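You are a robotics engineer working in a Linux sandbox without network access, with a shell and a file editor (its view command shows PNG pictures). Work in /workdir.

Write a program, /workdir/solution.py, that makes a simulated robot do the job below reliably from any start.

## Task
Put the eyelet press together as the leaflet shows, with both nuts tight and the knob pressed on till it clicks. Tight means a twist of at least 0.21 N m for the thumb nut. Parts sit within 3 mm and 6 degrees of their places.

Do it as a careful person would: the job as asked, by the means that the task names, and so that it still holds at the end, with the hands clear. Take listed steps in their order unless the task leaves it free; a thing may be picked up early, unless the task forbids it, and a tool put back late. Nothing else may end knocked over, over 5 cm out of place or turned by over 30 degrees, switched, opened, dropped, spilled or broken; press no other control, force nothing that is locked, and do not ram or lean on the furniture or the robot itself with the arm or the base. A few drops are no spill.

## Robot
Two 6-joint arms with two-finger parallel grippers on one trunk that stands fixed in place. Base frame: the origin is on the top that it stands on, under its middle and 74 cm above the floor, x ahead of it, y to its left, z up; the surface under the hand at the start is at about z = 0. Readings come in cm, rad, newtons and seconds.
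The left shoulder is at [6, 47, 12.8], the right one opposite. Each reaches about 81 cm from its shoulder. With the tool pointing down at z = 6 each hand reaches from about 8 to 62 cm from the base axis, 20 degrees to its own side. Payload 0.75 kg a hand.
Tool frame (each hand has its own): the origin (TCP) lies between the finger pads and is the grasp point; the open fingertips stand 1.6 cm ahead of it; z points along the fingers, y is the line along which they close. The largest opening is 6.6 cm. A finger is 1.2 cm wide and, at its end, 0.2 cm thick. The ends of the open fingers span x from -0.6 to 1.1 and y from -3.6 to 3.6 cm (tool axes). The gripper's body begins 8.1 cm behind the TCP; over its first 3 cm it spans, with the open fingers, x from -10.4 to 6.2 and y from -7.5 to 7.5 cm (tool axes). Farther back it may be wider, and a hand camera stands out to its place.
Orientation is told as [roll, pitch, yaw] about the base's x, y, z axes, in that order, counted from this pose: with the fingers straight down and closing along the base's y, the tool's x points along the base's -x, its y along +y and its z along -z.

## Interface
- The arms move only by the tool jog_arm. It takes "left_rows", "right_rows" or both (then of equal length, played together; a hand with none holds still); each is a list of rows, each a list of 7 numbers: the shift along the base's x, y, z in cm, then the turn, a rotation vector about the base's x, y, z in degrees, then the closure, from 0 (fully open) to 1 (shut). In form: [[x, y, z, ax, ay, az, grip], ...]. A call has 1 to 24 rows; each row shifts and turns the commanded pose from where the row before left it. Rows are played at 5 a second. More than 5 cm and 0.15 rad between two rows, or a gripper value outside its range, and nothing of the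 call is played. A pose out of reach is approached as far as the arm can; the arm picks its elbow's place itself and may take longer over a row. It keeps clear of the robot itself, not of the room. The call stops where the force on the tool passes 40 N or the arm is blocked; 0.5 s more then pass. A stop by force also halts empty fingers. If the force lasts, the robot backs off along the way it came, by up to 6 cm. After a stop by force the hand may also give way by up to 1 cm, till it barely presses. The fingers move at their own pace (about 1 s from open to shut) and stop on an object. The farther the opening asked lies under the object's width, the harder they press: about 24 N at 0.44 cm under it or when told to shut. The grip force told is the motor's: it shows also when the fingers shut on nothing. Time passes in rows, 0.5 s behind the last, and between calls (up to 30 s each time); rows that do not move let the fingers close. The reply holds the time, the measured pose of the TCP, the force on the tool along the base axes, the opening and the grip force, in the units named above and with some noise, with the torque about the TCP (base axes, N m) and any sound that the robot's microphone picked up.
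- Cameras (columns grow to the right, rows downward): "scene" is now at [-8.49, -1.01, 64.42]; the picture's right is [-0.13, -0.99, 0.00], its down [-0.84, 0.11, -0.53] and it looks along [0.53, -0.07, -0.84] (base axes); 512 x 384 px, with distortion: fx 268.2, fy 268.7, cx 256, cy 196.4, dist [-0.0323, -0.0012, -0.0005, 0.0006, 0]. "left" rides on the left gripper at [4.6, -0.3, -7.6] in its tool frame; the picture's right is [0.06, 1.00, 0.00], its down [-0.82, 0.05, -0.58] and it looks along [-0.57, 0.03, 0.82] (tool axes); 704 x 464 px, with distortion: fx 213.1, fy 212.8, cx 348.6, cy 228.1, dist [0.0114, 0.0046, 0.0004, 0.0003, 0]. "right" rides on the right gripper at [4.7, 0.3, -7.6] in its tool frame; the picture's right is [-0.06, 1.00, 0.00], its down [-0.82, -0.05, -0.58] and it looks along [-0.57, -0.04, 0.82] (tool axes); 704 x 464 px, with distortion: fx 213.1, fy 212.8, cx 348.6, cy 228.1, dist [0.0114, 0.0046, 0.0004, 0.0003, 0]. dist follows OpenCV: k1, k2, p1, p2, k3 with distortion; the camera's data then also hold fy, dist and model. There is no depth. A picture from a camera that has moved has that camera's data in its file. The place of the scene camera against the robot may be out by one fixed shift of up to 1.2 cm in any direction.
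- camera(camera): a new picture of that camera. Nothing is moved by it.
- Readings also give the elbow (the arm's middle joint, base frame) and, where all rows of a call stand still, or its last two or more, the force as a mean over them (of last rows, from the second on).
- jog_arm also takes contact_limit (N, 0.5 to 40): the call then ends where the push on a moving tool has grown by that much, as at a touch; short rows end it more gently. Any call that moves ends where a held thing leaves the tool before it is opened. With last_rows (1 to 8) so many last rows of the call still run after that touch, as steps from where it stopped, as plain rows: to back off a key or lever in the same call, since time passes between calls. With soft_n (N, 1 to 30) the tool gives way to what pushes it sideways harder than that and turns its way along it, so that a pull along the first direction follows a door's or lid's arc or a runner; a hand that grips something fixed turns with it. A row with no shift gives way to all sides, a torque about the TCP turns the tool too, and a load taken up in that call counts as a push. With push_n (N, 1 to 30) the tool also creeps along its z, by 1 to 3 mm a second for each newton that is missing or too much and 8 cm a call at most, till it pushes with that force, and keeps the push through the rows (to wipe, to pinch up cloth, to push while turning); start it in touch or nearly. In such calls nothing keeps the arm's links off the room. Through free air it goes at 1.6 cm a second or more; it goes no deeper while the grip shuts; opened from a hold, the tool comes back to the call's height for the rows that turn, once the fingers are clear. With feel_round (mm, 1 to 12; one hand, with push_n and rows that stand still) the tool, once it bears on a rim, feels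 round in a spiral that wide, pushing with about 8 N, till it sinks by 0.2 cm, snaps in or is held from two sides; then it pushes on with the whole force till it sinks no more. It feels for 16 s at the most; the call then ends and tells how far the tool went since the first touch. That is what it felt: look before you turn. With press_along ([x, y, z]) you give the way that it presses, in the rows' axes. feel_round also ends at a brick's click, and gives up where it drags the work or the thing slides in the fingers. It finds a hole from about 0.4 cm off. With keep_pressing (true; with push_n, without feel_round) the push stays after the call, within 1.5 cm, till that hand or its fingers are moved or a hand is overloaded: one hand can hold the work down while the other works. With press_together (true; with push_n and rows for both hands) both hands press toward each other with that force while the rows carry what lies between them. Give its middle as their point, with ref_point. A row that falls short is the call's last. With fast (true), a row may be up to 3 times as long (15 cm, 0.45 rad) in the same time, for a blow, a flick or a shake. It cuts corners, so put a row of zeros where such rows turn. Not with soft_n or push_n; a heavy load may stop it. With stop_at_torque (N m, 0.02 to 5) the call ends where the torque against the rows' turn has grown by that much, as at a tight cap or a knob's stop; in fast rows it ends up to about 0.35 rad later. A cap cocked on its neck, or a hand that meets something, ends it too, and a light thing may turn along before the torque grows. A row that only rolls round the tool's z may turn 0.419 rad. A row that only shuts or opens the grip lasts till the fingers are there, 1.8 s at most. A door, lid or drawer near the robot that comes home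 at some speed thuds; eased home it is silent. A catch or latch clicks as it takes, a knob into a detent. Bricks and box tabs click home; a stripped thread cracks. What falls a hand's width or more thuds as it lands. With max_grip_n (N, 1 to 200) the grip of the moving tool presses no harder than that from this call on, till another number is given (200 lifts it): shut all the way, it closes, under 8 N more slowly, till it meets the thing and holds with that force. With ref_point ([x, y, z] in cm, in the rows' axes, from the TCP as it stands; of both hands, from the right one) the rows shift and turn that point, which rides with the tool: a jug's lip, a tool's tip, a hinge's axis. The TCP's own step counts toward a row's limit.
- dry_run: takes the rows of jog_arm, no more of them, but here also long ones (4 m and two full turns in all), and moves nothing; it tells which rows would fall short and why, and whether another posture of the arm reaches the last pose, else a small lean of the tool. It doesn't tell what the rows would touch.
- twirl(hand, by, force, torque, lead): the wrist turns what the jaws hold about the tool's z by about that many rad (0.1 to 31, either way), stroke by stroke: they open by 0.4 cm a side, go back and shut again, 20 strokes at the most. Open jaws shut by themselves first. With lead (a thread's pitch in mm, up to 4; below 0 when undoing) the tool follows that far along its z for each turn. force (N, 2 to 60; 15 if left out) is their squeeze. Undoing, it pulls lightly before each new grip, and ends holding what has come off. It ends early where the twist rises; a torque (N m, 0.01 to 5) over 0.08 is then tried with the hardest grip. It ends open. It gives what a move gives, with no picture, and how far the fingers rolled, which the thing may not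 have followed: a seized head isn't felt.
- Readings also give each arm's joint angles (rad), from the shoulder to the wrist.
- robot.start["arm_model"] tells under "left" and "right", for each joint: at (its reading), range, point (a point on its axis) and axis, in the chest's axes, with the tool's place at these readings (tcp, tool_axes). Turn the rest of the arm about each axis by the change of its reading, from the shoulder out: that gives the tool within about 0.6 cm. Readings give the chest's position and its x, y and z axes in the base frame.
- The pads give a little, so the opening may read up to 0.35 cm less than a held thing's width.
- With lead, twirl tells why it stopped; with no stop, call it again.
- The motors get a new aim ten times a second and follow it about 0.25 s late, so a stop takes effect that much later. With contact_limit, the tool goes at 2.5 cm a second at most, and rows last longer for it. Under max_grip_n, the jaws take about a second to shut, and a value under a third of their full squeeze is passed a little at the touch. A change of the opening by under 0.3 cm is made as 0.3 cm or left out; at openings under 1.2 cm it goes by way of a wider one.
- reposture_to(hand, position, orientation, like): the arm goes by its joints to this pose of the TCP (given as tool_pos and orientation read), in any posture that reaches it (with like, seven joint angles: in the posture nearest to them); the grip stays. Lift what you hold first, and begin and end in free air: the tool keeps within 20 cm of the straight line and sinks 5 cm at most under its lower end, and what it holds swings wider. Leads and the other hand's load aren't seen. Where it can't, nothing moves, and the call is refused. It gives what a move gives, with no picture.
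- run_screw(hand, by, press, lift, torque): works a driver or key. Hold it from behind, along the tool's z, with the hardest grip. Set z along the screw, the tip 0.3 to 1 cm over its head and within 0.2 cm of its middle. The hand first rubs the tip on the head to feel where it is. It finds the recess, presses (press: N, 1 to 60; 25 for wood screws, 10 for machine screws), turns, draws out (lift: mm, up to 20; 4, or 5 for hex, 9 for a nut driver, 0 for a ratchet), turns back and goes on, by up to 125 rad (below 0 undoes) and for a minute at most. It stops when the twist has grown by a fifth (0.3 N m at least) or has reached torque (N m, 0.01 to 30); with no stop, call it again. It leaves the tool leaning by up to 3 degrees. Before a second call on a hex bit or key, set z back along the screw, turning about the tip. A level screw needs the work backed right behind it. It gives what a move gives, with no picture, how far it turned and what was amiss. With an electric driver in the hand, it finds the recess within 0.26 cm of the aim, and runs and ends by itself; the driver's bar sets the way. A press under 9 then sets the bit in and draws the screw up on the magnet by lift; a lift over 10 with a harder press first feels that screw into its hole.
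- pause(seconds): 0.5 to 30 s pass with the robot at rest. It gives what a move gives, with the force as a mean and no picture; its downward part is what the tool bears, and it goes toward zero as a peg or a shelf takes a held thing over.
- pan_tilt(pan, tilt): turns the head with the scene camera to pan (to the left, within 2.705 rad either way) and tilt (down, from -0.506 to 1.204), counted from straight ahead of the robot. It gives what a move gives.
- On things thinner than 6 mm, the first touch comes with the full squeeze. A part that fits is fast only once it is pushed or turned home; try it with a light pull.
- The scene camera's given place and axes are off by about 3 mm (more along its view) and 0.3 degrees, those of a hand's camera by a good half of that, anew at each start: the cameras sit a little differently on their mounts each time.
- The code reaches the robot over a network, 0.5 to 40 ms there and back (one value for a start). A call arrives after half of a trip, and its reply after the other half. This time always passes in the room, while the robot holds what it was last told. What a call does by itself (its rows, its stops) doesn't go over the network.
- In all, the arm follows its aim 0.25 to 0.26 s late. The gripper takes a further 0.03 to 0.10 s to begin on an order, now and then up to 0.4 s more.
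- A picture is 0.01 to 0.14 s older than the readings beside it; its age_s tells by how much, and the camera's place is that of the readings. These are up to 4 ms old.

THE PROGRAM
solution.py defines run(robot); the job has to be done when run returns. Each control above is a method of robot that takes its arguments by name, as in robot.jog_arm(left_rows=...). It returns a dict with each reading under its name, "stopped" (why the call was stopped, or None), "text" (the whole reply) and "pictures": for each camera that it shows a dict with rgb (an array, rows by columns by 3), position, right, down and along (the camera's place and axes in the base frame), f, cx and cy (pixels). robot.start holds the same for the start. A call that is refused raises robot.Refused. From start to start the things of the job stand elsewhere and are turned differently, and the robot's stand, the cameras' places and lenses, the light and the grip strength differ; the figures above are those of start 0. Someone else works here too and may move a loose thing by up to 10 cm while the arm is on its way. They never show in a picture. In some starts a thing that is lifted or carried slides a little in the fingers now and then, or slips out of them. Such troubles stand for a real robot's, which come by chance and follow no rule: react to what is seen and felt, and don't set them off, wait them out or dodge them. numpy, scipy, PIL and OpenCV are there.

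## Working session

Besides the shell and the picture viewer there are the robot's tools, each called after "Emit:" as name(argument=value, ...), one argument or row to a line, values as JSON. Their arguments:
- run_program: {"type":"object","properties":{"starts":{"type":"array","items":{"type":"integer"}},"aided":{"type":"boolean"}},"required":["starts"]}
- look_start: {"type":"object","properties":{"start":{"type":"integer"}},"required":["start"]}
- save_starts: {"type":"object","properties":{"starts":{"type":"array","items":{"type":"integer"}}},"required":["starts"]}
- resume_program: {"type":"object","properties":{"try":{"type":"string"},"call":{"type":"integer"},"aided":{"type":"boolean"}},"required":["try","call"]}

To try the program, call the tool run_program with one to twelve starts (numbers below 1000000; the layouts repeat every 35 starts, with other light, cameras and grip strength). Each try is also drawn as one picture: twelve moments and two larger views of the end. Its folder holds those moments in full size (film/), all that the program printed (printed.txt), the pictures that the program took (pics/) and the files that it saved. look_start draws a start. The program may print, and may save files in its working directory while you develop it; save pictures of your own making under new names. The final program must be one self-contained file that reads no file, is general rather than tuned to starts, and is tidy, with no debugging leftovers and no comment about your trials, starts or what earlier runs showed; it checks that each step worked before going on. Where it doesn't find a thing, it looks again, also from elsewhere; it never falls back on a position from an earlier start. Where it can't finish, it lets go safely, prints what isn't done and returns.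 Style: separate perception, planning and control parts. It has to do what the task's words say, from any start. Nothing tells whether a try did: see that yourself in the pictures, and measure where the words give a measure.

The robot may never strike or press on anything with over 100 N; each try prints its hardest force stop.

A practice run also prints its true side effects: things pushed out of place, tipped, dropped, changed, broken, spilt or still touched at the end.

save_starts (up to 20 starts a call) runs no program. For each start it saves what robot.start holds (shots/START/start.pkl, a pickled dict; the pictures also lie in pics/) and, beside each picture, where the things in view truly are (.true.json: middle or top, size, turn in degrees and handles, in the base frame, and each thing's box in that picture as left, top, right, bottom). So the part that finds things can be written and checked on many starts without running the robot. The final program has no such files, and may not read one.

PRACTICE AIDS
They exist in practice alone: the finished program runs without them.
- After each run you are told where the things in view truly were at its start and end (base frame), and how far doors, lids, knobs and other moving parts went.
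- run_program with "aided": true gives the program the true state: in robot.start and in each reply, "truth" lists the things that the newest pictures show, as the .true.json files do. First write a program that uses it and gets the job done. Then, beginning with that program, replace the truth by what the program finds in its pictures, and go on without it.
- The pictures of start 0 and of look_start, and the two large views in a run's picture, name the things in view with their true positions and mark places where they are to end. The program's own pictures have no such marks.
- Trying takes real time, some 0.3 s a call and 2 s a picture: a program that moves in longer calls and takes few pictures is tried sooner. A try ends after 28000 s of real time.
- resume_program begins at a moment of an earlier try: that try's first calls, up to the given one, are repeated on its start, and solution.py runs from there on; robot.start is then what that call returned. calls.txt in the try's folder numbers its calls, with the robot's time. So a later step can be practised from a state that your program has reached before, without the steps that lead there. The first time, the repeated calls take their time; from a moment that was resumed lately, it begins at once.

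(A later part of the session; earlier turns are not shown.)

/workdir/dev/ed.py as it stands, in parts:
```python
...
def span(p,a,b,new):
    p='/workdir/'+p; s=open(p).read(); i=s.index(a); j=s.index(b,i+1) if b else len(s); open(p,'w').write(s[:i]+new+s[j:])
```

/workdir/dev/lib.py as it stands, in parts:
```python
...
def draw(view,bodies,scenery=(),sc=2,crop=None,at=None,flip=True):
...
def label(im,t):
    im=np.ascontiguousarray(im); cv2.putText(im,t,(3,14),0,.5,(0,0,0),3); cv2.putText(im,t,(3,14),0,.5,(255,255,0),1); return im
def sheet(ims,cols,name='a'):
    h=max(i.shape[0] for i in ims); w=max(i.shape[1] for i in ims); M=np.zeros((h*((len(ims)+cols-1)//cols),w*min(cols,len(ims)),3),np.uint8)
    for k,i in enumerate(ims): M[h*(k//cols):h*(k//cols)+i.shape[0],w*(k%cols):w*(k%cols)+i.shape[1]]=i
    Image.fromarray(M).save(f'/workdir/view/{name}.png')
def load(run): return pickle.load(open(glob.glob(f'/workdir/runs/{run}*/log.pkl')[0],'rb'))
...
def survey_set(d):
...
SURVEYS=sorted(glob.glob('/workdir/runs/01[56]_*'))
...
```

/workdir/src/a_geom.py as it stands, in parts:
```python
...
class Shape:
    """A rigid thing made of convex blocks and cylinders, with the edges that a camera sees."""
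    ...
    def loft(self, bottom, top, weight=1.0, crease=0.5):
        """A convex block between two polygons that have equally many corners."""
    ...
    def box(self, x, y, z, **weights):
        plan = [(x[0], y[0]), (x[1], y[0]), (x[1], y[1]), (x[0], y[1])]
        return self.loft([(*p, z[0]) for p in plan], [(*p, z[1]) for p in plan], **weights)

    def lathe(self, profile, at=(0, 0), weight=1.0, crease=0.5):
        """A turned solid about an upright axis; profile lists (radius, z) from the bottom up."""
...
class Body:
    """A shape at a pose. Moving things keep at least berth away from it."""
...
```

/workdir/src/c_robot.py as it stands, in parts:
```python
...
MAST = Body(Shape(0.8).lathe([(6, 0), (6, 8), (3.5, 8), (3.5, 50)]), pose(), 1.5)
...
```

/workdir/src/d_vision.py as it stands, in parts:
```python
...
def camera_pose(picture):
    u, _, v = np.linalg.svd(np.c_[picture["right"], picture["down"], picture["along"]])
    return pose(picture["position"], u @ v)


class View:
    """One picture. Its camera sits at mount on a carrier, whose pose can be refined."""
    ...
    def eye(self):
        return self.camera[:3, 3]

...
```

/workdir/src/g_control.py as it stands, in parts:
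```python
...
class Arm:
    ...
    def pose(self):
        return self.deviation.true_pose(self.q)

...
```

```bash
cd /workdir && cat mk.py dev/aid.py dev/x9.py dev/wrap.py dev/ed.py tr.sh show.py; cat dev/lib.py; cat dev/x7.py dev/survey2.py dev/t14.py dev/t17.py
```

```text
"""mk.py EXPERIMENT [RUN STEP|end]: build solution.py for development"""
import sys,glob,pickle,numpy as np
src=''.join(open(f).read() for f in sorted(glob.glob('/workdir/src/[a-y]_*.py')))
res='None'
if len(sys.argv)>2:
    log=pickle.load(open(glob.glob(f'/workdir/runs/{sys.argv[2]}*/log.pkl')[0],'rb'))
    e=[e for e in log if (e.get('tag')=='step' and str(e['i'])==sys.argv[3]) or e.get('tag')==sys.argv[3]][0]; print('resume after call',e['n'])
    def r(x):
        if isinstance(x,np.ndarray): return 'np.array(%r)'%x.tolist()
        if isinstance(x,dict): return '{'+','.join('%r:%s'%(k,r(v)) for k,v in x.items())+'}'
        if isinstance(x,list): return '['+','.join(map(r,x))+']'
        return repr(x)
    res=r(e['state'])
x='' if sys.argv[1]=='-' else '\nRESUME='+res+'\n'+open('/workdir/dev/aid.py').read()+''.join(open(f'/workdir/dev/{n}.py').read() for n in sys.argv[1].split(','))
open('/workdir/solution.py','w').write(src+x+open('/workdir/dev/wrap.py').read())
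KINDS={k.name:k for k in (EDGE_GUIDE,BOTTOM_DIE,SPRING,RAM,TOP_DIE,HEAD,NUT,PLUNGER,LEVER,PIN,KNOB)}
def aided_world(w,th):
    bd=[t for t in th if t['name']=='bottom die'][0]['centre']; B=pose([bd[0]-3,bd[1]-16,.9])
    w.bed=Body(bed_shape(),B); w.board=Body(board_shape(),B); w.leaflet=Body(leaflet_shape(),B@pose([23.5,0,-.9]),1.5)
    for t in th:
        if t['name'] in KINDS:
            k=KINDS[t['name']]; p=next(p for p in w.parts if p.kind is k and p.pose is None)
            R=rot(EZ*(t['yaw']+90)*DEG)@tipped(-t['tilt']); p.pose=pose(np.array(t['centre'])-R@k.shape.middle,R)
def restore(c,st):
    w=c.world; w.bed=Body(bed_shape(),st['bed']); w.board=Body(board_shape(),st['bed']); w.leaflet=Body(leaflet_shape(),st['leaflet'],1.5)
    for p,T in zip(w.parts,st['parts']): p.pose=T
    for i in st['seated']: w.fix(w.parts[i])
    for a,d in zip(c.arms,st['arms']):
        a.deviation.state,a.deviation.covariance=d['state'].copy(),d['cov'].copy()
        for k in ('mount','read_mount','command','trim','closure'): setattr(a,k,d[k])
def begin(robot):
    c=Cell(robot)
    if RESUME:
        restore(c,RESUME)
        for a in c.arms: a._take_picture()
        return c
    aided_world(c.world,robot.start['truth'])
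    for a in c.arms: a.take_command(); a.calibrate_camera()
    for a in c.arms: c.park(a)
    for a in c.arms:
        for x,y in ((-10,20),(10,20)):
            c.travel(a,pose(apply(c.world.bed.pose,[x,y*a.side,20.5]),rot(-EZ*80*DEG*a.side)@rot(-EY*10*DEG)@POINTING_DOWN)); c.look(a)
    return c
def tell(c,name,arm=None):
    for a in ([arm] if arm else c.arms): c.look(a)
    say('TRUTH',[(t['centre'],t['tilt'],t['yaw']) for t in _P.truth if t['name']==name])
def run(robot):
    c=begin(robot); A=Assembler(c)
    for st in LEAFLET[len(c.world.seated):]: A.do(st)


# ---------------------------------------------------------------- development only
import pickle as _pickle, time as _time, traceback as _tb
class _Proxy:
    def __init__(s, robot):
        s._r = robot; s.Refused = robot.Refused; s.start = robot.start; s.log = [dict(call='start', kw={}, r=s._pack(robot.start), t=_time.time())]; s.n = 0; s.truth = robot.start.get('truth'); s.pics = {}
    def _pack(s, r):
        r = dict(r)
        if r.get('pictures'):
            r['pictures'] = {k: {**p, 'rgb': cv2.imencode('.jpg', p['rgb'][..., ::-1], [cv2.IMWRITE_JPEG_QUALITY, 96, cv2.IMWRITE_JPEG_SAMPLING_FACTOR, cv2.IMWRITE_JPEG_SAMPLING_FACTOR_444])[1], 'jpg': 1} for k, p in r['pictures'].items()}
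        return r
    def __getattr__(s, name):
        f = getattr(s._r, name)
        def g(**kw):
            t = _time.time(); s.n += 1
            r = f(**kw); s.log.append(dict(call=name, n=s.n, kw=kw, r=s._pack(r), t=t, dt=_time.time() - t))
            for p in (r.get('pictures') or {}).values(): p['n'] = s.n
            if r.get('truth'): s.truth = r['truth']
            extra = [l for l in r.get('text', '').split('\n') if l and not l.startswith(('left_', 'right_', 'time_s', 'chest', 'head pan', 'truth', 'left joints allow', 'right joints allow'))]
            if extra and name != 'camera': say('   >', name, ' | '.join(extra)[:400])
            return r
        return g
_P = None; _T = open('trace.txt', 'w')
def say(*a): print(_P.n if _P else 0, *a, file=_T, flush=True)
def note(tag, **k):
    if _P: _P.log.append(dict(call='note', tag=tag, n=_P.n, **k))
def _g(d): return '[%5.1f %5.1f %5.1f mm %4.1f %4.1f %4.1f]' % (*(d[:3] * 10), *(d[3:] / DEG))
def _patch(cls, name):
    def deco(f):
        old = getattr(cls, name); setattr(cls, name, lambda s, *a, **k: f(old, s, *a, **k))
    return deco
_C = []
def _state():
    c = _C[0]; w = c.world
    return dict(bed=w.bed and w.bed.pose, leaflet=w.leaflet and w.leaflet.pose, parts=[p.pose for p in w.parts], seated=[w.parts.index(p) for p in w.seated],
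                arms=[dict(pose=a.pose, opening=a.opening, held=a.held and w.parts.index(a.held), state=a.deviation.state.copy(), cov=a.deviation.covariance.copy(), mount=a.mount, read_mount=a.read_mount, command=a.command, trim=a.trim.copy(), closure=a.closure) for a in c.arms])
@_patch(Cell, '__init__')
def _(old, s, *a): old(s, *a); _C[:] = [s]
@_patch(View, '__init__')
def _(old, s, picture, *a): old(s, picture, *a); s.n = picture.get('n', 0)
@_patch(World, 'register')
def _(old, s, view, *a, **k):
    T = view.pose; fit = old(s, view, *a, **k); say('      register', _g(gap(T, view.pose)), '%.2f' % fit.agreement, sum(map(len, fit.outlines)))
    note('view', pic=view.n, pose=view.pose, before=T, mount=view.mount, state=_state()); return fit
@_patch(Alignment, 'refine')
def _(old, s, *a, **k):
    old(s, *a, **k)
    if isinstance(s.mover, Part) and _R: say('        try', _g(gap(s.start, s.mover.pose)), '%.2f' % s.agreement)
    return s
_R = []
@_patch(World, 'refit')
def _(old, s, part, views, *a, **k):
    T = part.pose; _R[:] = a[1:]; r = old(s, part, views, *a, **k); _R.clear(); say('     refit', part.kind.name, _g(gap(T, part.nearest_twin(part.pose, T))), '%.2f' % r, 'at', _g(gap(pose(), part.nearest_twin(inv(s.bed.pose) @ part.pose, pose()))), [v.n for v in views])
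    note('refit', part=s.parts.index(part) if part in s.parts else None, pics=[v.n for v in views], before=T, state=_state()); return r
_F = []
@_patch(Arm, '_jog')
def _(old, s, *a, **k):
    old(s, *a, **k)
    if _F: _F.append(_F[0]())
def _traced(name):
    @_patch(Arm, name)
    def _(old, s, goal, d, *a, **k):
        point = s.load.pose[:3, 3] if s.load else PAD
        B = np.eye(3) if abs(d[2]) > .99 else swing(EZ, -d); f = lambda: '%.0f,%.0f,%.0f' % tuple((apply(s.pose, point) - apply(goal, point)) @ B * 100 + .0); _F[:] = [f]
        try: return old(s, goal, d, *a, **k)
        finally: say('    ' + name, ' '.join(_F[1:]), '|', '%.1f %.1f %.1f' % tuple(gap(goal, s.pose)[3:] / DEG), 'F', *[e for e in _P.log if e['call'] == 'jog_arm'][-1]['r'][s.name + '_ft_force']); _F.clear()
_traced('aim'); _traced('slide')
@_patch(Arm, 'follow')
def _(old, s, path): old(s, path); say('       follow', s.name, len(path), _g(gap(path[-1], s.pose)))
@_patch(Arm, 'set_opening')
def _(old, s, o, *a, **k):
    n = _P.n; old(s, o, *a, **k)
    if _P.n > n: say('    opening', s.name, '%.2f -> %.2f' % (o, s.opening))
@_patch(Mishap, '__init__')
def _(old, s, *a): Exception.__init__(s, *a); say('!! MISHAP', *a)
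@_patch(Assembler, 'do')
def _(old, s, step, *a):
    say('STEP', LEAFLET.index(step), step.kind.name, 'real %.0f' % (_time.time() - _P.log[0]['t'])); note('step', i=LEAFLET.index(step), state=_state()); return old(s, step, *a)
@_patch(Assembler, 'plan')
def _(old, s, *a, **k):
    t = _time.time(); m = old(s, *a, **k); L = s.arms[m.hand].linkage
    f = lambda T: '%s lean %2.0f az %4.0f q5 %4.0f' % (T[:3, 3].round(1), angle_between(T[:3, 2], -EZ) / DEG, np.arctan2(T[1, 2], T[0, 2]) / DEG, L.joints(T)[5] / DEG)
    say('  plan', 'LR'[m.hand], m.grasp.cost, '|', f(m.take), '|', f(m.leave), type(m.target).__name__, '%.1fs' % (_time.time() - t)); return m
_run = run
def run(robot):
    global _P
    _P = _Proxy(robot); t0 = _time.time()
    np.set_printoptions(precision=2, suppress=True, linewidth=200)
    try: _run(_P)
    except Exception: print(_tb.format_exc().split('\n')[-2]); say(_tb.format_exc())
    finally:
        say('END real %.0f s, in calls %.0f s' % (_time.time() - t0, sum(e.get('dt', 0) for e in _P.log)))
        if _C: note('end', state=_state())
        _pickle.dump(_P.log, open('log.pkl', 'wb'))
def sub(p,*pairs):
    p='/workdir/'+p; s=open(p).read()
    for a,b in zip(pairs[::2],pairs[1::2]):
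        assert s.count(a)==1,(p,a,s.count(a)); s=s.replace(a,b)
    open(p,'w').write(s)
def span(p,a,b,new):
    p='/workdir/'+p; s=open(p).read(); i=s.index(a); j=s.index(b,i+1) if b else len(s); open(p,'w').write(s[:i]+new+s[j:])
#!/bin/bash
# tr.sh RUN [from to]
grep -v "follow\|register\|  try" /workdir/runs/$1*/trace.txt | awk -v a=${2:-0} -v b=${3:-99999} '$1+0>=a && $1+0<=b && $1 ~ /^[0-9]+$/ || /Error/' | sed 's/  */ /g' | cut -c1-${W:-300}
"""show.py RUN N [N..] [-r] [-zZOOM]: overlay of the refit noted at call N (or of picture N)"""
exec(open('/workdir/dev/lib.py').read())
log=load(sys.argv[1]); ims=[]; raw='-r' in sys.argv; z=[float(a[2:]) for a in sys.argv if a.startswith('-z')]; z=z[0] if z else 1
for n in [int(a) for a in sys.argv[2:] if a[0]!='-']:
    E=[e for e in log if e.get('tag')=='refit' and e['n']==n and e['part'] is not None]
    if E and '-f' not in sys.argv:
        e=E[-1]; w=world_of(e['state']); p=w.parts[e['part']]
        for k in e['pics']:
            v=view_of(log,k); sc=z*min(6,150/(213*max(p.shape.radius,2.2)/norm(v.eye-p.middle))*(1.4 if p.shape.radius>4 else 1))
            ims.append(label(draw(v,[] if raw else [p]+[b for b in w.fixture if b is not p],w.things,sc,(500,400),p.middle),str(k)))
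    else:
        e=[e for e in log if e.get('tag')=='view' and e['pic']==n][-1]; w=world_of(e['state']); ims.append(label(draw(view_of(log,n),[] if raw else w.things,[],z),str(n)))
sheet(ims,2 if len(ims)<5 or ims[0].shape[1]>600 else 3)
import glob,pickle,json,time,sys,os
for _f in sorted(glob.glob('/workdir/src/[a-y]_*.py')): exec(compile(open(_f).read(),_f,'exec'))
from PIL import Image
from scipy.spatial.transform import Rotation as Rot
np.set_printoptions(precision=2,suppress=True,linewidth=200)
def tp(r,h): return pose(r[h+'_tool_pos'],Rot.from_euler('xyz',r[h+'_orientation']).as_matrix()@POINTING_DOWN)
def draw(view,bodies,scenery=(),sc=2,crop=None,at=None,flip=True):
    im=cv2.resize(view.rgb,None,fx=sc,fy=sc,interpolation=cv2.INTER_CUBIC)
    for k,b in enumerate(bodies):
        o=Outline(view,[b],list(bodies)+list(scenery),max(1.5,6/sc))
        if not len(o): continue
        for p in (o.in_picture()[0]+0.5)*sc-0.5: cv2.circle(im,(int(round(p[0])),int(round(p[1]))),1 if sc>1.6 else 0,(255,0,255) if k==0 else (0,255,0),-1)
    if crop:
        c=view.project(bodies[0].middle if at is None else at)*sc; im=cv2.getRectSubPix(im,crop,(float(c[0]),float(c[1])))
    return np.ascontiguousarray(im[::-1,::-1]) if flip and view.size[0]==704 else im
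def label(im,t):
    im=np.ascontiguousarray(im); cv2.putText(im,t,(3,14),0,.5,(0,0,0),3); cv2.putText(im,t,(3,14),0,.5,(255,255,0),1); return im
def sheet(ims,cols,name='a'):
    h=max(i.shape[0] for i in ims); w=max(i.shape[1] for i in ims); M=np.zeros((h*((len(ims)+cols-1)//cols),w*min(cols,len(ims)),3),np.uint8)
    for k,i in enumerate(ims): M[h*(k//cols):h*(k//cols)+i.shape[0],w*(k%cols):w*(k%cols)+i.shape[1]]=i
    Image.fromarray(M).save(f'/workdir/view/{name}.png')
def load(run): return pickle.load(open(glob.glob(f'/workdir/runs/{run}*/log.pkl')[0],'rb'))
def unpic(e):
    p=dict(next(iter(e['r']['pictures'].values()))); p['rgb']=cv2.imdecode(p['rgb'],-1); return p
KINDS={k.name:k for k in (EDGE_GUIDE,BOTTOM_DIE,SPRING,RAM,TOP_DIE,HEAD,NUT,PLUNGER,LEVER,PIN,KNOB)}
LK=[Linkage(1),Linkage(-1)]
def survey_set(d):
    log=pickle.load(open(d+'/log.pkl','rb')); s=int(d.split('start')[1]); views=[]
    for e in log:
        if e['call']=='camera': last=e
        if e.get('tag')=='bed': B=e['pose']; sc=unpic(last)
        if e.get('tag')=='view':
            i=int(e['arm']=='right'); bod=[LK[k].bodies(*e['arms'][k]) for k in (0,1)]
            v=View(unpic(last),e['pose'],e['mount'],bod[i][:2]+bod[i][4:]+bod[1-i]+[MAST]); v.name=e['arm']; views.append(v)
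    th=json.load(open(f'/workdir/shots/{s%35}/pics/000_scene.true.json'))['things']; bd=[t for t in th if t['name']=='bottom die'][0]['centre']; W=B@inv(pose([bd[0]-3,bd[1]-16,.9]))
    truth=[(KINDS[t['name']],apply(W,t['centre']),t['tilt'],t['yaw']) for t in th if t['name'] in KINDS]
    return s,B,sc,views,truth
SURVEYS=sorted(glob.glob('/workdir/runs/01[56]_*'))
def unpic(e):
    p=dict(next(iter(e['r']['pictures'].values()))); p['rgb']=cv2.imdecode(p['rgb'],-1)
    if p.get('jpg'): p['rgb']=np.ascontiguousarray(p['rgb'][...,::-1])
    return p
def world_of(st):
    w=World(); w.bed=Body(bed_shape(),st['bed']); w.board=Body(board_shape(),st['bed']); w.leaflet=Body(leaflet_shape(),st['leaflet'],1.5)
    for p,T in zip(w.parts,st['parts']): p.pose=T
    w.seated=[w.parts[i] for i in st['seated']]; return w
def view_of(log,n):
    c=next(e for e in log if e['call']=='camera' and e['n']==n); e=[e for e in log if e.get('tag')=='view' and e['pic']==n][-1]; i=int(c['kw']['camera']=='right')
    bod=[LK[k].bodies(e['pose'] if k==i else a['pose'],a['opening']) for k,a in enumerate(e['state']['arms'])]
    v=View(unpic(c),e['pose'],e['mount'],bod[i][:2]+bod[i][4:]+bod[1-i]+[MAST]); v.n=n; return v
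def best_q(r,h):
    L=LK[h=='right']; T=tp(r,h); q=np.delete(r[h+'_joint angles'],2)*([-1,1,1,-1,1,-1] if h=='left' else 1); J=L.jacobian(q); W=np.r_[np.full(3,1/.007),np.full(9,1/.0006)]
    A=np.vstack([J,np.eye(6)])*W[:,None]; b=np.r_[gap(L.tool(q),T),np.zeros(6)]*W; d=np.linalg.lstsq(A,b,rcond=None)[0]; best_q.res=b-A@d; return q+d
def plot(series,name='a',H=220,Wd=1000,sc=None):
    im=np.full((H*len(series),Wd,3),255,np.uint8)
    for k,S in enumerate(series):
        lo,hi=min(np.min(s) for s in S),max(np.max(s) for s in S); cv2.putText(im,'%.1f .. %.1f'%(lo,hi),(3,k*H+14),0,.45,(0,0,0)); cv2.line(im,(0,k*H),(Wd,k*H),(0,0,0)); Y=lambda v:k*H+H-8-(v-lo)/(hi-lo+1e-9)*(H-16)
        if lo<0<hi: cv2.line(im,(0,int(Y(0))),(Wd,int(Y(0))),(190,190,190))
        for v,c in zip(S,((255,0,0),(0,0,255),(0,160,0),(200,0,200),(0,180,180))):
            P=np.c_[10+np.arange(len(v))*(Wd-20)/len(v),Y(np.array(v))].astype(np.int32); cv2.polylines(im,[P],False,c,1,cv2.LINE_AA)
            for p in P: cv2.circle(im,tuple(p),2,c,-1)
    sheet([im],1,name)
def motion(run,h):
    log=load(run); C=tp(log[0]['r'],h); out=[]
    for e in log:
        if e['call']=='jog_arm' and h+'_rows' in e['kw']:
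            Cs=[]
            for r in e['kw'][h+'_rows']: C=nudged(C,np.r_[r[:3],np.array(r[3:6])*DEG]); Cs.append(C)
            out.append((Cs,best_q(e['r'],h),best_q.res,e))
        if e['call']=='reposture_to' and e['kw']['hand']==h:
            C=tp({h+'_tool_pos':e['kw']['position'],h+'_orientation':e['kw']['orientation']},h); out.append(([C],best_q(e['r'],h),best_q.res,e))
    return out
def down(p,yaw,tilt=0): return pose(p,rot(EZ*yaw*DEG)@rot(-EY*tilt*DEG)@POINTING_DOWN)
def run(robot):
    arms=[Arm(robot,'left'),Arm(robot,'right')]
    for a in arms: a.calibrate_camera()
    things=[TABLE,MAST,Body(Shape(2).box((10,40),(-16,10),(0,15.7)),pose())]
    def go(a,T):
        o=arms[a is arms[0]]; p=Router(a.linkage,Obstacles(things+o.bodies+a.bodies[-1:]),a.opening,None).route(a.pose,T)
        if p is None: print('no route',a.name,T[:3,3]); return False
        a.follow(p); note('arrive',arm=a.name,goal=T,pose=a.pose,q=a.q,lags=a.lags.copy()); return True
    for a in arms: go(a,down([20,a.side*50,24],-a.side*45))
    robot.pan_tilt(pan=0,tilt=1.05)
    pic=robot.camera(camera='scene')['pictures']['scene']; v=View(pic,camera_pose(pic),pose(),arms[0].bodies+arms[1].bodies)
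    r,g,b=np.moveaxis(v.image+5,2,0); n,_,stats,cent=cv2.connectedComponentsWithStats(((b>1.35*r)&(b>1.15*g)).astype(np.uint8)); best=(0,None)
    for s,c in list(zip(stats,cent))[1:]:
        if s[4]>300:
            bed=Body(bed_shape(),pose(v.on_level(c,3.1)-2.2*EZ)); best=max(best,(Alignment(bed,[v],[bed],[],spread((1.5,1.5,.6),(.3,.3,5))).search().refine().agreement,bed),key=lambda t:t[0])
    bed=best[1]; print(best[0],bed.pose[:3,3],yaw_of(bed.pose)); bed.pose=pose([*bed.pose[:2,3],.9],rot(EZ*yaw_of(bed.pose))); board=Body(board_shape(),bed.pose)
    things[2:]=[bed,board,Body(leaflet_shape(),bed.pose@pose([23,0,-.9]),1.5)]; note('bed',pose=bed.pose)
    for a,spots in zip(arms,([(-10,36),(12,36),(12,20),(-10,20),(-8,6)],[(-12,-36),(12,-36),(12,-20),(10,-4),(-10,-4),(-10,-20)])):
        for x,y in spots:
            T=down(apply(bed.pose,[x,y,20.5]),-a.side*80,10 if abs(y)>10 else 20)
            if a.linkage.strain(T)==np.inf: print('unreachable',x,y); continue
            if go(a,T):
                v=a.view(arms[a is arms[0]]); f=Alignment(v,[v],[bed,board],[],a.deviation.doubt(a.q),5).search().refine(); d=gap(a.pose,v.pose)
                a.deviation.learn(a.q,v.pose,f.information); note('view',arm=a.name,pose=v.pose,mount=v.mount,d=d,agreement=f.agreement,arms=[(b.pose,b.opening) for b in arms])
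        go(a,down([20,a.side*50,24],-a.side*45))
import json,collections,pickle,numpy as np
ab={'bottom die':'bd','edge guide':'eg','return spring':'sp','ram bar':'ram','top die':'td','press head':'hd','plunger':'pl','cam lever':'cam','pivot pin':'pin','thumb nut':'nut','lever knob':'kn','press bed':'BED','press leaflet':'leaf'}
for s in range(35):
    d=pickle.load(open(f'shots/{s}/start.pkl','rb'))
    o=[]
    for t in json.load(open(f'shots/{s}/pics/000_scene.true.json'))['things']:
        if t['name'] in ab and t['name'] not in('pivot pin','press leaflet'): o.append(f"{ab[t['name']]}({t['centre'][0]:.0f},{t['centre'][1]:.0f}"+(f",y{t['yaw']:.0f}" if ab[t['name']] in('eg','ram','hd','cam','BED','bd') else '')+(f",T{t['tilt']}" if t['tilt'] else '')+')')
    print(s,' '.join(o),'L',np.round(d['left_tool_pos']).astype(int),'R',np.round(d['right_tool_pos']).astype(int))
exec(open('/workdir/dev/lib.py').read())
import collections
D=collections.defaultdict(list)
for d in SURVEYS:
    s,B,sc,views,truth=survey_set(d); fx=[Body(bed_shape(),B),Body(board_shape(),B)]; parts=[]
    for k,c,t,y in truth:
        if t<3 or k is PIN:
            R=rot(EZ*(y+90)*DEG)@(tipped(-117) if k is PIN else np.eye(3)); parts.append(Part(k,pose(c-R@k.shape.middle,R)))
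    g=apply(B,np.array([(x,y,0.02) for x in np.arange(-11,21,1.5) for y in np.arange(-37,37,1.5)]))
    m=apply(B,np.array([(x,y,-.88) for x in np.arange(-25,-13,1.5) for y in np.arange(-35,35,1.5)]))
    for v in views:
        def col(P):
            P=P[v.shows(P,fx+parts)]; u=np.rint(v.project(P)).astype(int); return v.image[u[:,1],u[:,0]]
        w=col(g); ref=np.median(w,0); D['ref'].append(ref[None]+0); f=lambda c:np.log((c/ref*[190,155,110]+8))
        D['wood'].append(f(w)); D['mat'].append(f(col(m)))
        D['block'].append(f(col(apply(B,np.array([(x,y,z) for y in np.arange(14,30) for x,z in ((1.1,1),(1.1,3),(4.9,1),(4.9,3),(1.7,4.05))]+[(-11.6,y,-.45) for y in range(-30,30)])))))
        for p in parts:
            if norm(v.eye-p.middle)>42: continue
            P=p.middle+np.random.uniform(-1,1,(300,3))*p.shape.radius; t=p.shape.entry(p.local(v.eye),p.local(P),-.25); k=t<9
            if k.any():
                P=P[k]; t=p.shape.entry(p.local(v.eye),p.local(P),.01); D[p.kind.name].append(f(col(v.eye+(P-v.eye)*t[:,None])))
r=np.vstack(D.pop('ref')); print(r.mean(0),r.min(0),r.max(0))
ims=[]
for k,c in D.items():
    c=np.vstack(c); u=c[:,0]-c[:,1]; w=c[:,2]-c[:,1]; im=np.full((360,360,3),255,np.uint8)
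    for t in np.arange(-2,2.1,.5): cv2.line(im,(int(140+t*130),0),(int(140+t*130),360),(200,200,200) if t else (0,0,0)); cv2.line(im,(0,int(120-t*130)),(360,int(120-t*130)),(200,200,200) if t else (0,0,0))
    im[(120-w*130).astype(int).clip(0,359),(140+u*130).astype(int).clip(0,359)]=(np.exp(c)*.7).clip(0,255); ims.append(label(im,k))
    print(k.ljust(14),np.percentile(u,[1,10,50,90,99]),np.percentile(w,[1,10,50,90,99]),np.percentile(np.exp(c[:,1]),[1,10,50,90,99]).round())
sheet(ims,5)
exec(open('/workdir/dev/lib.py').read()); exec(open('/workdir/dev/aid.py').read())
class R: pass
for s in map(int,sys.argv[1:]):
    r=R(); r.start=pickle.load(open(f'/workdir/shots/{s}/start.pkl','rb')); c=Cell(r); w=c.world; aided_world(w,json.load(open(f'/workdir/shots/{s}/pics/000_scene.true.json'))['things']); A=Assembler(c); print('start',s,w.bed.pose[:2,3])
    for st in LEAFLET:
        p=next(p for p in w.parts if p.kind is st.kind and p not in w.seated); t=time.time()
        try:
            m=A.plan(st,p); L=LK[m.hand]; f=lambda T:'lean %2.0f az %4.0f q5 %4.0f str %.1f'%(angle_between(T[:3,2],-EZ)/DEG,np.arctan2(T[1,2],T[0,2])/DEG,L.joints(T)[5]/DEG,L.strain(T))
            print(' ',st.kind.name.ljust(14),m.hand,'c',m.grasp.cost,'w',m.grasp.width,'|',f(m.take),'|',f(m.leave),'short %.1f'%m.target.shortfall(*m.target.hands[m.hand],m.grasp,m.leave),'%.1fs'%(time.time()-t))
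        except Mishap as e: print(' ',e,'%.1fs'%(time.time()-t))
        p.pose=w.seat(st); w.fix(p)
```

View /workdir/start0/pics/000_scene.png

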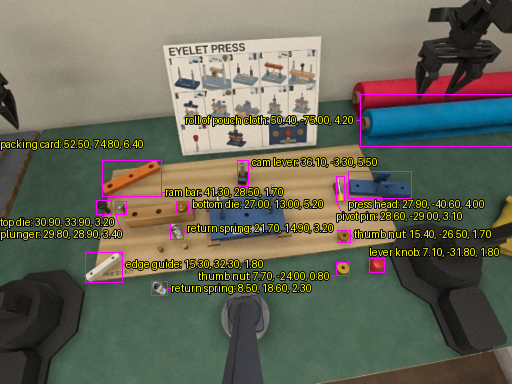

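```bash
cd /workdir && cat dev/x12.py; W=140 ./tr.sh 030 | head -70; W=140 ./tr.sh 027 | grep -A45 "STEP 7" | tail -32
```

```text
def run(robot):
    c=begin(robot); A=Assembler(c); w=c.world; arm=c.arms[1]; seat=w.seat(LEAFLET[8])
    tool=arm.rolled(seat@pose((0.6+FINGERTIP)*EZ,POINTING_DOWN),-2)
    def yaw():
        arm._take_picture(); return [t['yaw'] for t in _P.truth if t['name']=='thumb nut' and t['centre'][1]<-5]
    c.travel(arm,backed(tool,2.5)); c.look(arm); arm.aim(backed(tool,1.3),-EZ,PAD,.1); arm.slide(tool,-EZ,1.4)
    for k,(d,n) in enumerate(((.06,10),(.06,6),(-.06,10),(.1,14))):
        arm.roll(tool,-2,.4); arm.settle(tool,.08); arm.set_opening(0); say('---',_P.log[-1]['r']['right_grip_force'])
        for i in range(n):
            arm.roll(tool,-2+d*(i+1),.25); say(gap(tool,arm.pose)[:2],'%.3f %.3f %.3f'%(arm.q[5],arm.lag[5],arm.twist),arm.opening,yaw())
        arm.set_opening(3.9)
    arm.settle(tool,.08)
    r=robot.twirl(hand='right',by=1,torque=.3,lead=1.25); arm._read(r); say(gap(tool,arm.pose),yaw())
6 aim 15,5,-19 -1,-4,26 | 0.1 -0.1 0.1 F 1.2 1.1 2.8
8 slide -4,-1,40 -1,2,9 | 0.2 -0.1 0.1 F 0.0 0.1 1.6
12 opening right 0.00 -> 2.57
12 --- 24.4
14 [0.11 0.02] -1.948 0.008 0.049 2.54 [-75.0]
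16 [0.05 0.02] -1.895 0.015 0.191 2.52 [-75.0]
18 [0.01 0.04] -1.844 0.024 0.362 2.52 [-75.0]
20 [0.07 0.02] -1.787 0.027 0.408 2.56 [-75.0]
22 [0.09 0.01] -1.727 0.027 0.389 2.59 [-75.0]
24 [ 0.18 -0.02] -1.667 0.027 0.385 2.63 [-76.0]
26 [ 0.24 -0.05] -1.604 0.024 0.353 2.65 [-76.0]
28 [ 0.31 -0.13] -1.543 0.023 0.356 2.66 [-76.0]
30 [ 0.38 -0.19] -1.482 0.022 0.315 2.63 [-76.0]
32 [ 0.4 -0.27] -1.426 0.026 0.191 2.59 [-77.0]
33 opening right 3.90 -> 3.87
36 opening right 0.00 -> 2.63
36 --- 23.7
38 [-0.13 -0.01] -1.954 0.014 0.010 2.59 [-77.0]
40 [-0.11 -0.02] -1.893 0.013 -0.011 2.54 [-77.0]
42 [-0.11 0. ] -1.842 0.022 0.289 2.52 [-77.0]
44 [-0.03 0.01] -1.785 0.025 0.377 2.54 [-77.0]
46 [ 0.01 -0.01] -1.730 0.030 0.455 2.57 [-77.0]
48 [ 0.09 -0.03] -1.668 0.028 0.370 2.61 [-77.0]
49 opening right 3.90 -> 3.91
53 opening right 0.00 -> 2.63
53 --- 24.3
55 [ 0.06 -0.04] -2.047 -0.013 -0.356 2.65 [-77.0]
57 [ 0.13 -0.03] -2.108 -0.012 -0.347 2.66 [-77.0]
59 [ 0.22 -0.02] -2.178 -0.002 -0.288 2.68 [-76.0]
61 [0.29 0.03] -2.240 0.000 -0.178 2.68 [-76.0]
63 [0.35 0.07] -2.294 -0.006 -0.138 2.63 [-76.0]
65 [0.41 0.15] -2.359 -0.001 -0.169 2.56 [-76.0]
67 [0.46 0.19] -2.417 -0.003 -0.239 2.52 [-76.0]
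69 [0.52 0.24] -2.472 -0.008 -0.207 2.48 [-76.0]
71 [0.57 0.3 ] -2.531 -0.009 -0.356 2.47 [-76.0]
73 [0.61 0.34] -2.592 -0.008 -0.356 2.47 [-75.0]
74 opening right 3.90 -> 3.87
79 opening right 0.00 -> 2.57
79 --- 25.0
81 [ 0.06 -0.04] -1.918 0.018 0.170 2.54 [-75.0]
83 [-0.02 -0.02] -1.827 0.027 0.393 2.54 [-75.0]
85 [ 0.07 -0.03] -1.727 0.027 0.366 2.57 [-76.0]
87 [ 0.21 -0.08] -1.628 0.028 0.404 2.65 [-76.0]
89 [ 0.32 -0.18] -1.524 0.024 0.192 2.66 [-76.0]
91 [ 0.4 -0.3] -1.424 0.024 0.227 2.57 [-76.0]
93 [ 0.47 -0.46] -1.319 0.019 0.268 2.48 [-76.0]
95 [ 0.51 -0.59] -1.225 0.025 0.358 2.45 [-76.0]
97 [ 0.56 -0.72] -1.119 0.019 0.145 2.41 [-76.0]
99 [ 0.56 -0.84] -1.021 0.021 0.272 2.32 [-77.0]
101 [ 0.51 -0.99] -0.922 0.022 0.251 2.12 [-77.0]
103 [ 0.47 -1.06] -0.823 0.023 0.309 1.96 [-77.0]
105 [ 0.43 -1.18] -0.726 0.026 0.361 1.85 [-77.0]
107 [ 0.37 -1.26] -0.634 0.034 0.448 1.78 [-77.0]
108 opening right 3.90 -> 3.87
114 > twirl fingers rolled: 0.995 | strokes: 1
115 [-0.37 0.47 0.21 0.01 0. -0.98] [-77.0]
115 END real 158 s, in calls 157 s
36 refit thumb nut [ 0.1 0.2 -0.4 mm -0.1 0.0 -0.0] 0.82 at [ -0.4 62.3 150.9 mm 0.1 -0.1 0.0] [35, 36]
39 aim 8,-7,-7 5,-3,-2 | 0.1 -0.1 -0.0 F 2.7 7.6 1.6
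40 slide -1,5,34 | 0.2 -0.3 0.1 F 3.6 5.5 3.1
44 aim -10,12,0 -15,9,23 -7,4,-8 | -0.1 0.2 0.2 F 2.9 6.7 1.6
45 slide -7,7,41 | 0.7 -0.1 0.2 F 2.8 6.9 4.1
49 aim 16,-9,-19 5,-11,8 2,3,-5 | -0.1 0.1 0.2 F 3.8 7.9 0.0
50 slide -3,5,-1 | 0.2 0.0 0.0 F 3.2 7.3 0.9
52 slide 4,0,14 9,3,5 | 0.2 -0.3 -0.3 F 0.5 1.7 5.5
53 opening right 3.50 -> 3.49
56 refit thumb nut [ 0.2 0.5 0.4 mm -0.1 0.0 0.0] 0.81 at [ 0.2 62.5 137.9 mm -0.1 0.0 0.0] [55, 56]
58 opening left 3.90 -> 3.87
63 aim -17,15,13 12,4,7 -3,-5,-9 | 0.2 -0.1 -0.0 F 1.8 -5.8 1.4
64 slide -8,3,-22 | 0.0 0.1 -0.1 F 0.7 -4.2 1.5
65 back [-0.13 0.1 -0.14] [ 0.09 -0.09 -0.08 -0. 0. 0. ]
67 opening left 0.00 -> 2.57
68 [ 0.07 0.02 -0.13] 2.787 0.013 0.047 2.54
69 opening left 3.90 -> 3.92
70 back [0.03 0.07 0.03] [ 0.12 -0.14 -0.02 -0. 0. 0. ]
71 opening left 0.00 -> 2.52
72 [-0.01 0.08 -0.06] 2.783 0.017 0.070 2.52
73 opening left 3.90 -> 3.92
74 back [-0.01 0.05 0.08] [ 0.11 -0.17 -0.03 -0. 0. 0. ]
75 opening left 0.00 -> 2.56
76 [ 0.04 0.04 -0.03] 2.784 0.016 0.059 2.52
77 opening left 3.90 -> 3.92
78 back [0.05 0.05 0.09] [ 0.12 -0.19 -0.06 -0. 0. 0. ]
79 opening left 0.00 -> 2.57
80 [ 0.07 0.01 -0. ] 2.781 0.019 0.072 2.52
81 opening left 3.90 -> 3.92
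82 back [0.02 0.12 0.09] [ 0.09 -0.21 -0.1 -0. 0. 0. ]
84 opening left 0.00 -> 2.57
85 [ 0.1 -0.05 -0.04] 2.783 0.017 0.049 2.52
```

```bash
cd /workdir && python3 - <<'E'
exec(open('dev/lib.py').read())
log=load('029')
for e in log:
    if e['call']=='jog_arm' and 'heard' in e['r']['text']: print({k:v for k,v in e['r'].items() if k not in('text','truth') and not k.startswith(('left','right'))})
E
W=170 ./tr.sh 029 | grep -A60 "STEP 11" | cut -c1-170; python3 - <<'E'
import json
for s in (1,11,12,21,24,26,29,30,31,34):
    print(s,[(t['name'],t['centre'],t['tilt'],t['yaw']) for t in json.load(open(f'/workdir/shots/{s}/pics/000_scene.true.json'))['things'] if t['name'] in {1:['edge guide'],11:['ram bar'],12:['ram bar'],21:['edge guide'],24:['edge guide'],26:['pivot pin'],29:['thumb nut','edge guide','pivot pin'],30:['ram bar','thumb nut'],31:['thumb nut'],34:['edge guide']}[s]])
E
```

```text
{'stopped': None, 'time_s': 822.9, 'chest position': [0.01, -0.01, 12.78], 'chest axes': [[1.0, 0.0, 0.0002], [0.0, 1.0, 0.0], [-0.0002, 0.0, 1.0]], 'head pan, tilt': [-0.133, 1.007], 'heard': 'snap', 'pictures': {}}
71 STEP 11 pivot pin real 175
71 plan R 0.5 | [ 25.6 -28.6 2.9] lean 40 az -25 q5 -67 | [20.6 -3.7 18. ] lean 32 az 71 q5 -105 Seat 0.8s
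72 opening right 3.20 -> 3.24
75 refit pivot pin [ -2.5 1.3 -0.2 mm -0.7 -0.0 1.4] 0.72 at [ 72.5 -259.7 36.5 mm -0.5 -117.0 0.0] [75]
77 aim -1,3,9 | -0.3 -0.1 0.4 F -0.8 1.6 2.1
79 slide 3,14,120 4,13,6 | 0.1 0.0 0.1 F -0.9 1.1 1.8
80 opening right 0.00 -> 1.46
84 refit pivot pin [ -0.1 0.7 -2.6 mm -0.0 2.9 0.9] 0.82 at [-41.2 1.4 159.0 mm 1.5 -87.1 -0.0] [83, 84]
87 refit pivot pin [ 0.1 0.3 -0.2 mm -0.0 0.0 0.0] 0.80 at [-33.4 0.8 160.7 mm 0.9 -90.0 -0.0] [86, 87]
91 aim 10,11,5 -11,-1,0 2,-1,-7 | -0.2 0.0 -0.1 F -1.0 -3.4 -2.5
92 slide 10,0,-17 | -0.0 0.1 -0.1 F -1.7 -4.2 -1.1
98 slide 11,0,348 6,3,260 5,3,180 4,3,114 2,-3,32 1,8,5 | 0.2 -0.1 0.2 F -2.5 -4.4 0.2
99 opening right 2.30 -> 2.27
102 refit pivot pin [ -1.4 0.5 0.7 mm -0.0 -0.0 -0.2] 0.70 at [ 25.1 0.0 161.1 mm -0.3 -90.0 0.0] [101, 102]
102 STEP 12 lever knob real 227
102 plan R 0.0 | [ 7.1 -31.3 3.2] lean 20 az -92 q5 -1 | [24.1 -3.6 26.7] lean 20 az 119 q5 122 Seat 0.4s
103 opening right 4.60 -> 4.57
105 refit lever knob [ -0.2 0.7 0.5 mm -0.0 -0.0 0.0] 0.84 at [-169.3 -287.2 -8.5 mm -0.0 -0.0 -0.0] [105]
107 aim 9,7,7 | 0.5 0.1 0.1 F -0.3 -0.1 1.8
109 slide 12,8,114 9,5,-0 | -0.0 0.1 0.3 F -0.2 1.2 1.3
110 opening right 0.00 -> 2.86
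115 refit lever knob [ -0.1 0.2 0.8 mm -0.0 0.1 -0.0] 0.70 at [ -1.7 -1.9 260.2 mm -0.2 -0.6 0.0] [114, 115]
118 aim 10,6,14 6,4,-13 | -0.1 0.0 -0.0 F 3.1 6.2 2.2
119 slide 10,2,-11 | -0.1 0.2 -0.5 F 3.0 6.2 2.1
120 slide 10,6,-12 | -0.1 0.2 -0.3 F 3.4 4.9 3.6
121 6 [-0.08 -0.06 -0.16 -0. 0. 0. ] [-1.6, -1.8, 5.0]
122 12 [-0. 0.08 -0.23 0. -0. 0. ] [0.9, 2.0, 16.7]
123 > jog_arm heard: snap
123 18 [-0. 0.08 -0.32 -0. -0. 0. ] [0.6, 0.7, 23.8]
124 24 [ 0.05 0.19 -0.65 -0. 0. 0. ] [0.3, 1.1, 30.8]
125 30 [ 0.08 0.12 -3.57 -0.07 0.03 0. ] [-0.7, 0.7, 23.0]
127 opening right 3.70 -> 3.73
130 refit lever knob [ 0.9 0.3 -0.8 mm -0.1 0.5 0.0] 0.73 at [ -0.2 -1.0 225.8 mm 0.0 0.2 0.0] [129, 130]
130 END real 278 s, in calls 259 s
1 [('edge guide', [16.2, 27.4, 1.5], 13, 123.0)]
11 [('ram bar', [42.5, 27.0, 1.7], 0, -90.0)]
12 [('ram bar', [35.6, 40.2, 1.7], 14, -14.0)]
21 [('edge guide', [29.1, 32.9, 1.8], 0, 31.0)]
24 [('edge guide', [21.3, 20.9, 1.8], 0, -151.0)]
26 [('pivot pin', [23.6, -24.0, 3.1], 117, -92.0)]
29 [('edge guide', [14.9, 25.9, 1.8], 0, -68.0), ('pivot pin', [23.6, -24.0, 3.1], 117, -92.0), ('thumb nut', [10.0, -1.9, 1.7], 0, -158.0), ('thumb nut', [10.3, -22.2, 1.7], 0, 158.0)]
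30 [('ram bar', [32.5, 27.0, 1.7], 0, -90.0), ('thumb nut', [2.0, -16.6, 0.8], 0, -65.0), ('thumb nut', [6.6, -5.3, 1.2], 44, 63.0)]
31 [('thumb nut', [5.9, -4.3, 1.3], 90, -84.0), ('thumb nut', [16.0, -19.5, 1.7], 0, -161.0)]
34 [('edge guide', [15.9, 30.3, 0.7], 90, 65.0)]
```

```bash
cd /workdir && ls runs | tr '\n' ' ' && cat > dev/t30.py <<'E'
exec(open('/workdir/dev/lib.py').read())
d=[d for d in SURVEYS if d.endswith('start31')][0]
s,B,sc,views,truth=survey_set(d); ims=[]
for i in (3,4,9,10,5):
    v=views[min(i,len(views)-1)]; v.blinds=[]
    ims.append(label(draw(v,[MAST],[],1.7,(500,500),np.array([3,0,8.])),str(v.eye.round())))
v=View(sc,camera_pose(sc),pose(),[]); ims.append(draw(v,[MAST],[],3,(500,500),np.array([5,0,0.])))
sheet(ims,3)
E
python3 dev/t30.py
```

```text
002_start1 004_start0 005_start0 006_start0 007_start0 008_start0 009_start0 010_start0 010_start1 010_start4 011_start4 012_start4 013_start4 014_start0 015_start9 016_start1 016_start12 016_start13 016_start18 016_start2 016_start24 016_start26 016_start31 016_start33 016_start34 016_start4 016_start7 017_start0 017_start1 017_start2 018_start0 019_start0 020_start0 020_start1 021_start0 022_start0 023_start0 023_start8 024_start0 024_start8 025_start0 026_start0 027_start0 028_start0 029_start0 030_start0 
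```

View /workdir/view/a.png

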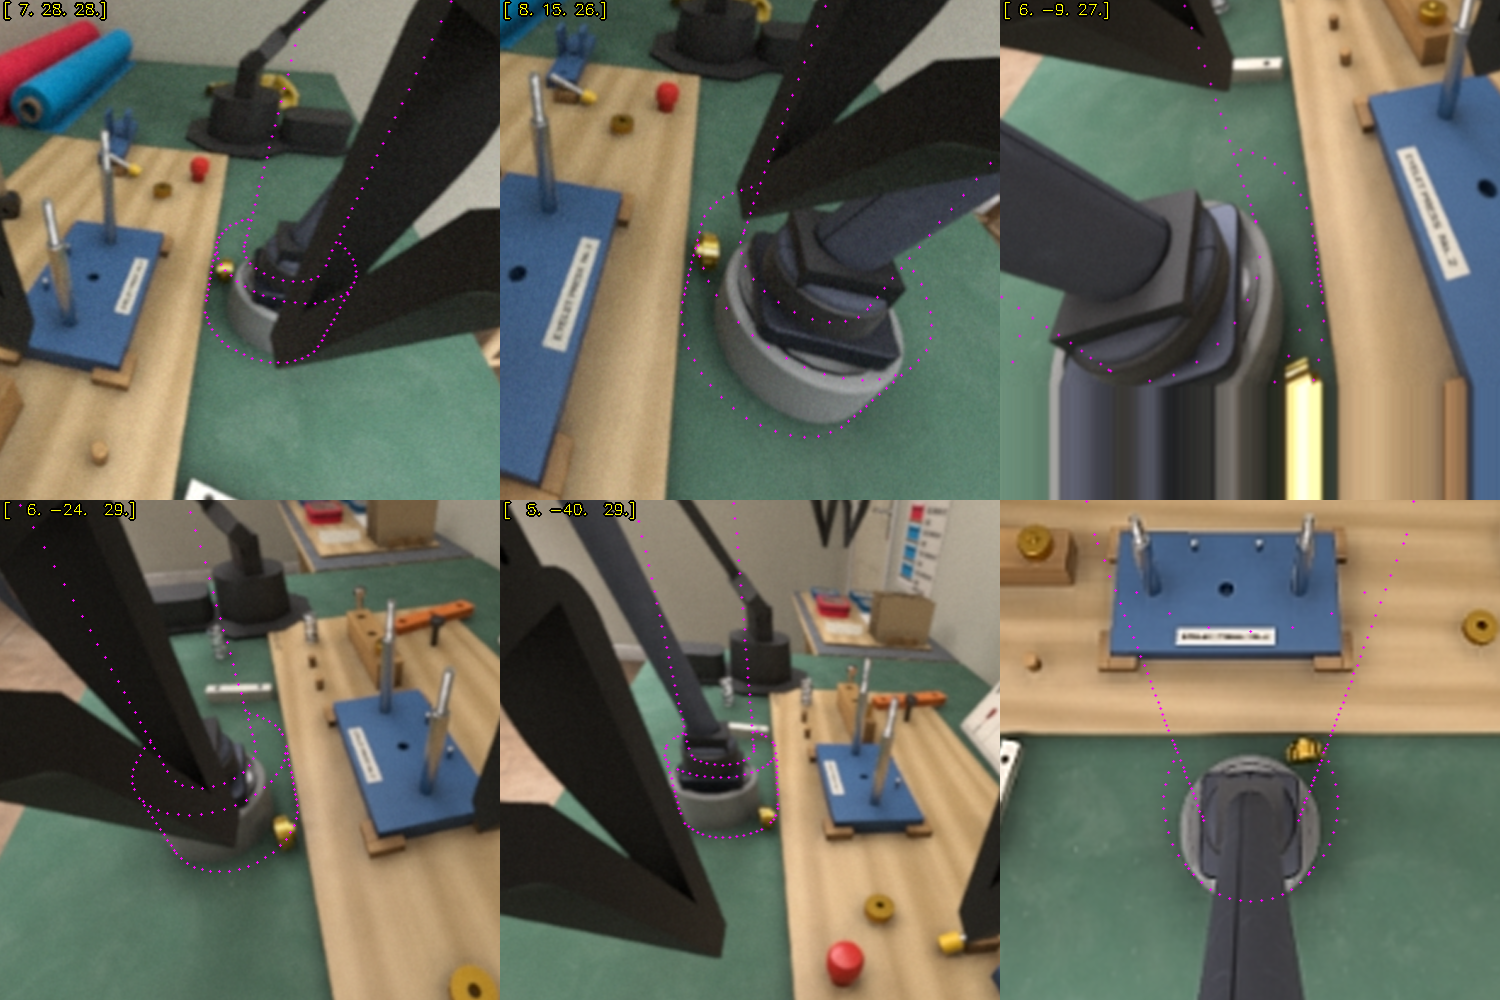

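```bash
cd /workdir && python3 - <<'E'
exec(open('dev/ed.py').read())
span('src/c_robot.py','MAST = ','TABLE =','''MAST = Body(Shape(0.8).lathe([(5.0, 0), (5.0, 3.3)]).box((-3.6, 3.6), (-3.4, 3.4), (3.3, 5.6))
            .lathe([(3.3, 5.6), (3.3, 9.6)])
            .loft(*([(x + 2.1 * a, 2.1 * b, z) for a, b in ((1, 1), (-1, 1), (-1, -1), (1, -1))]
                    for x, z in ((-0.3, 9.6), (-14, 60)))), pose(), 0.3)
''')
E
python3 dev/t30.py
```

```text
(no output)
```

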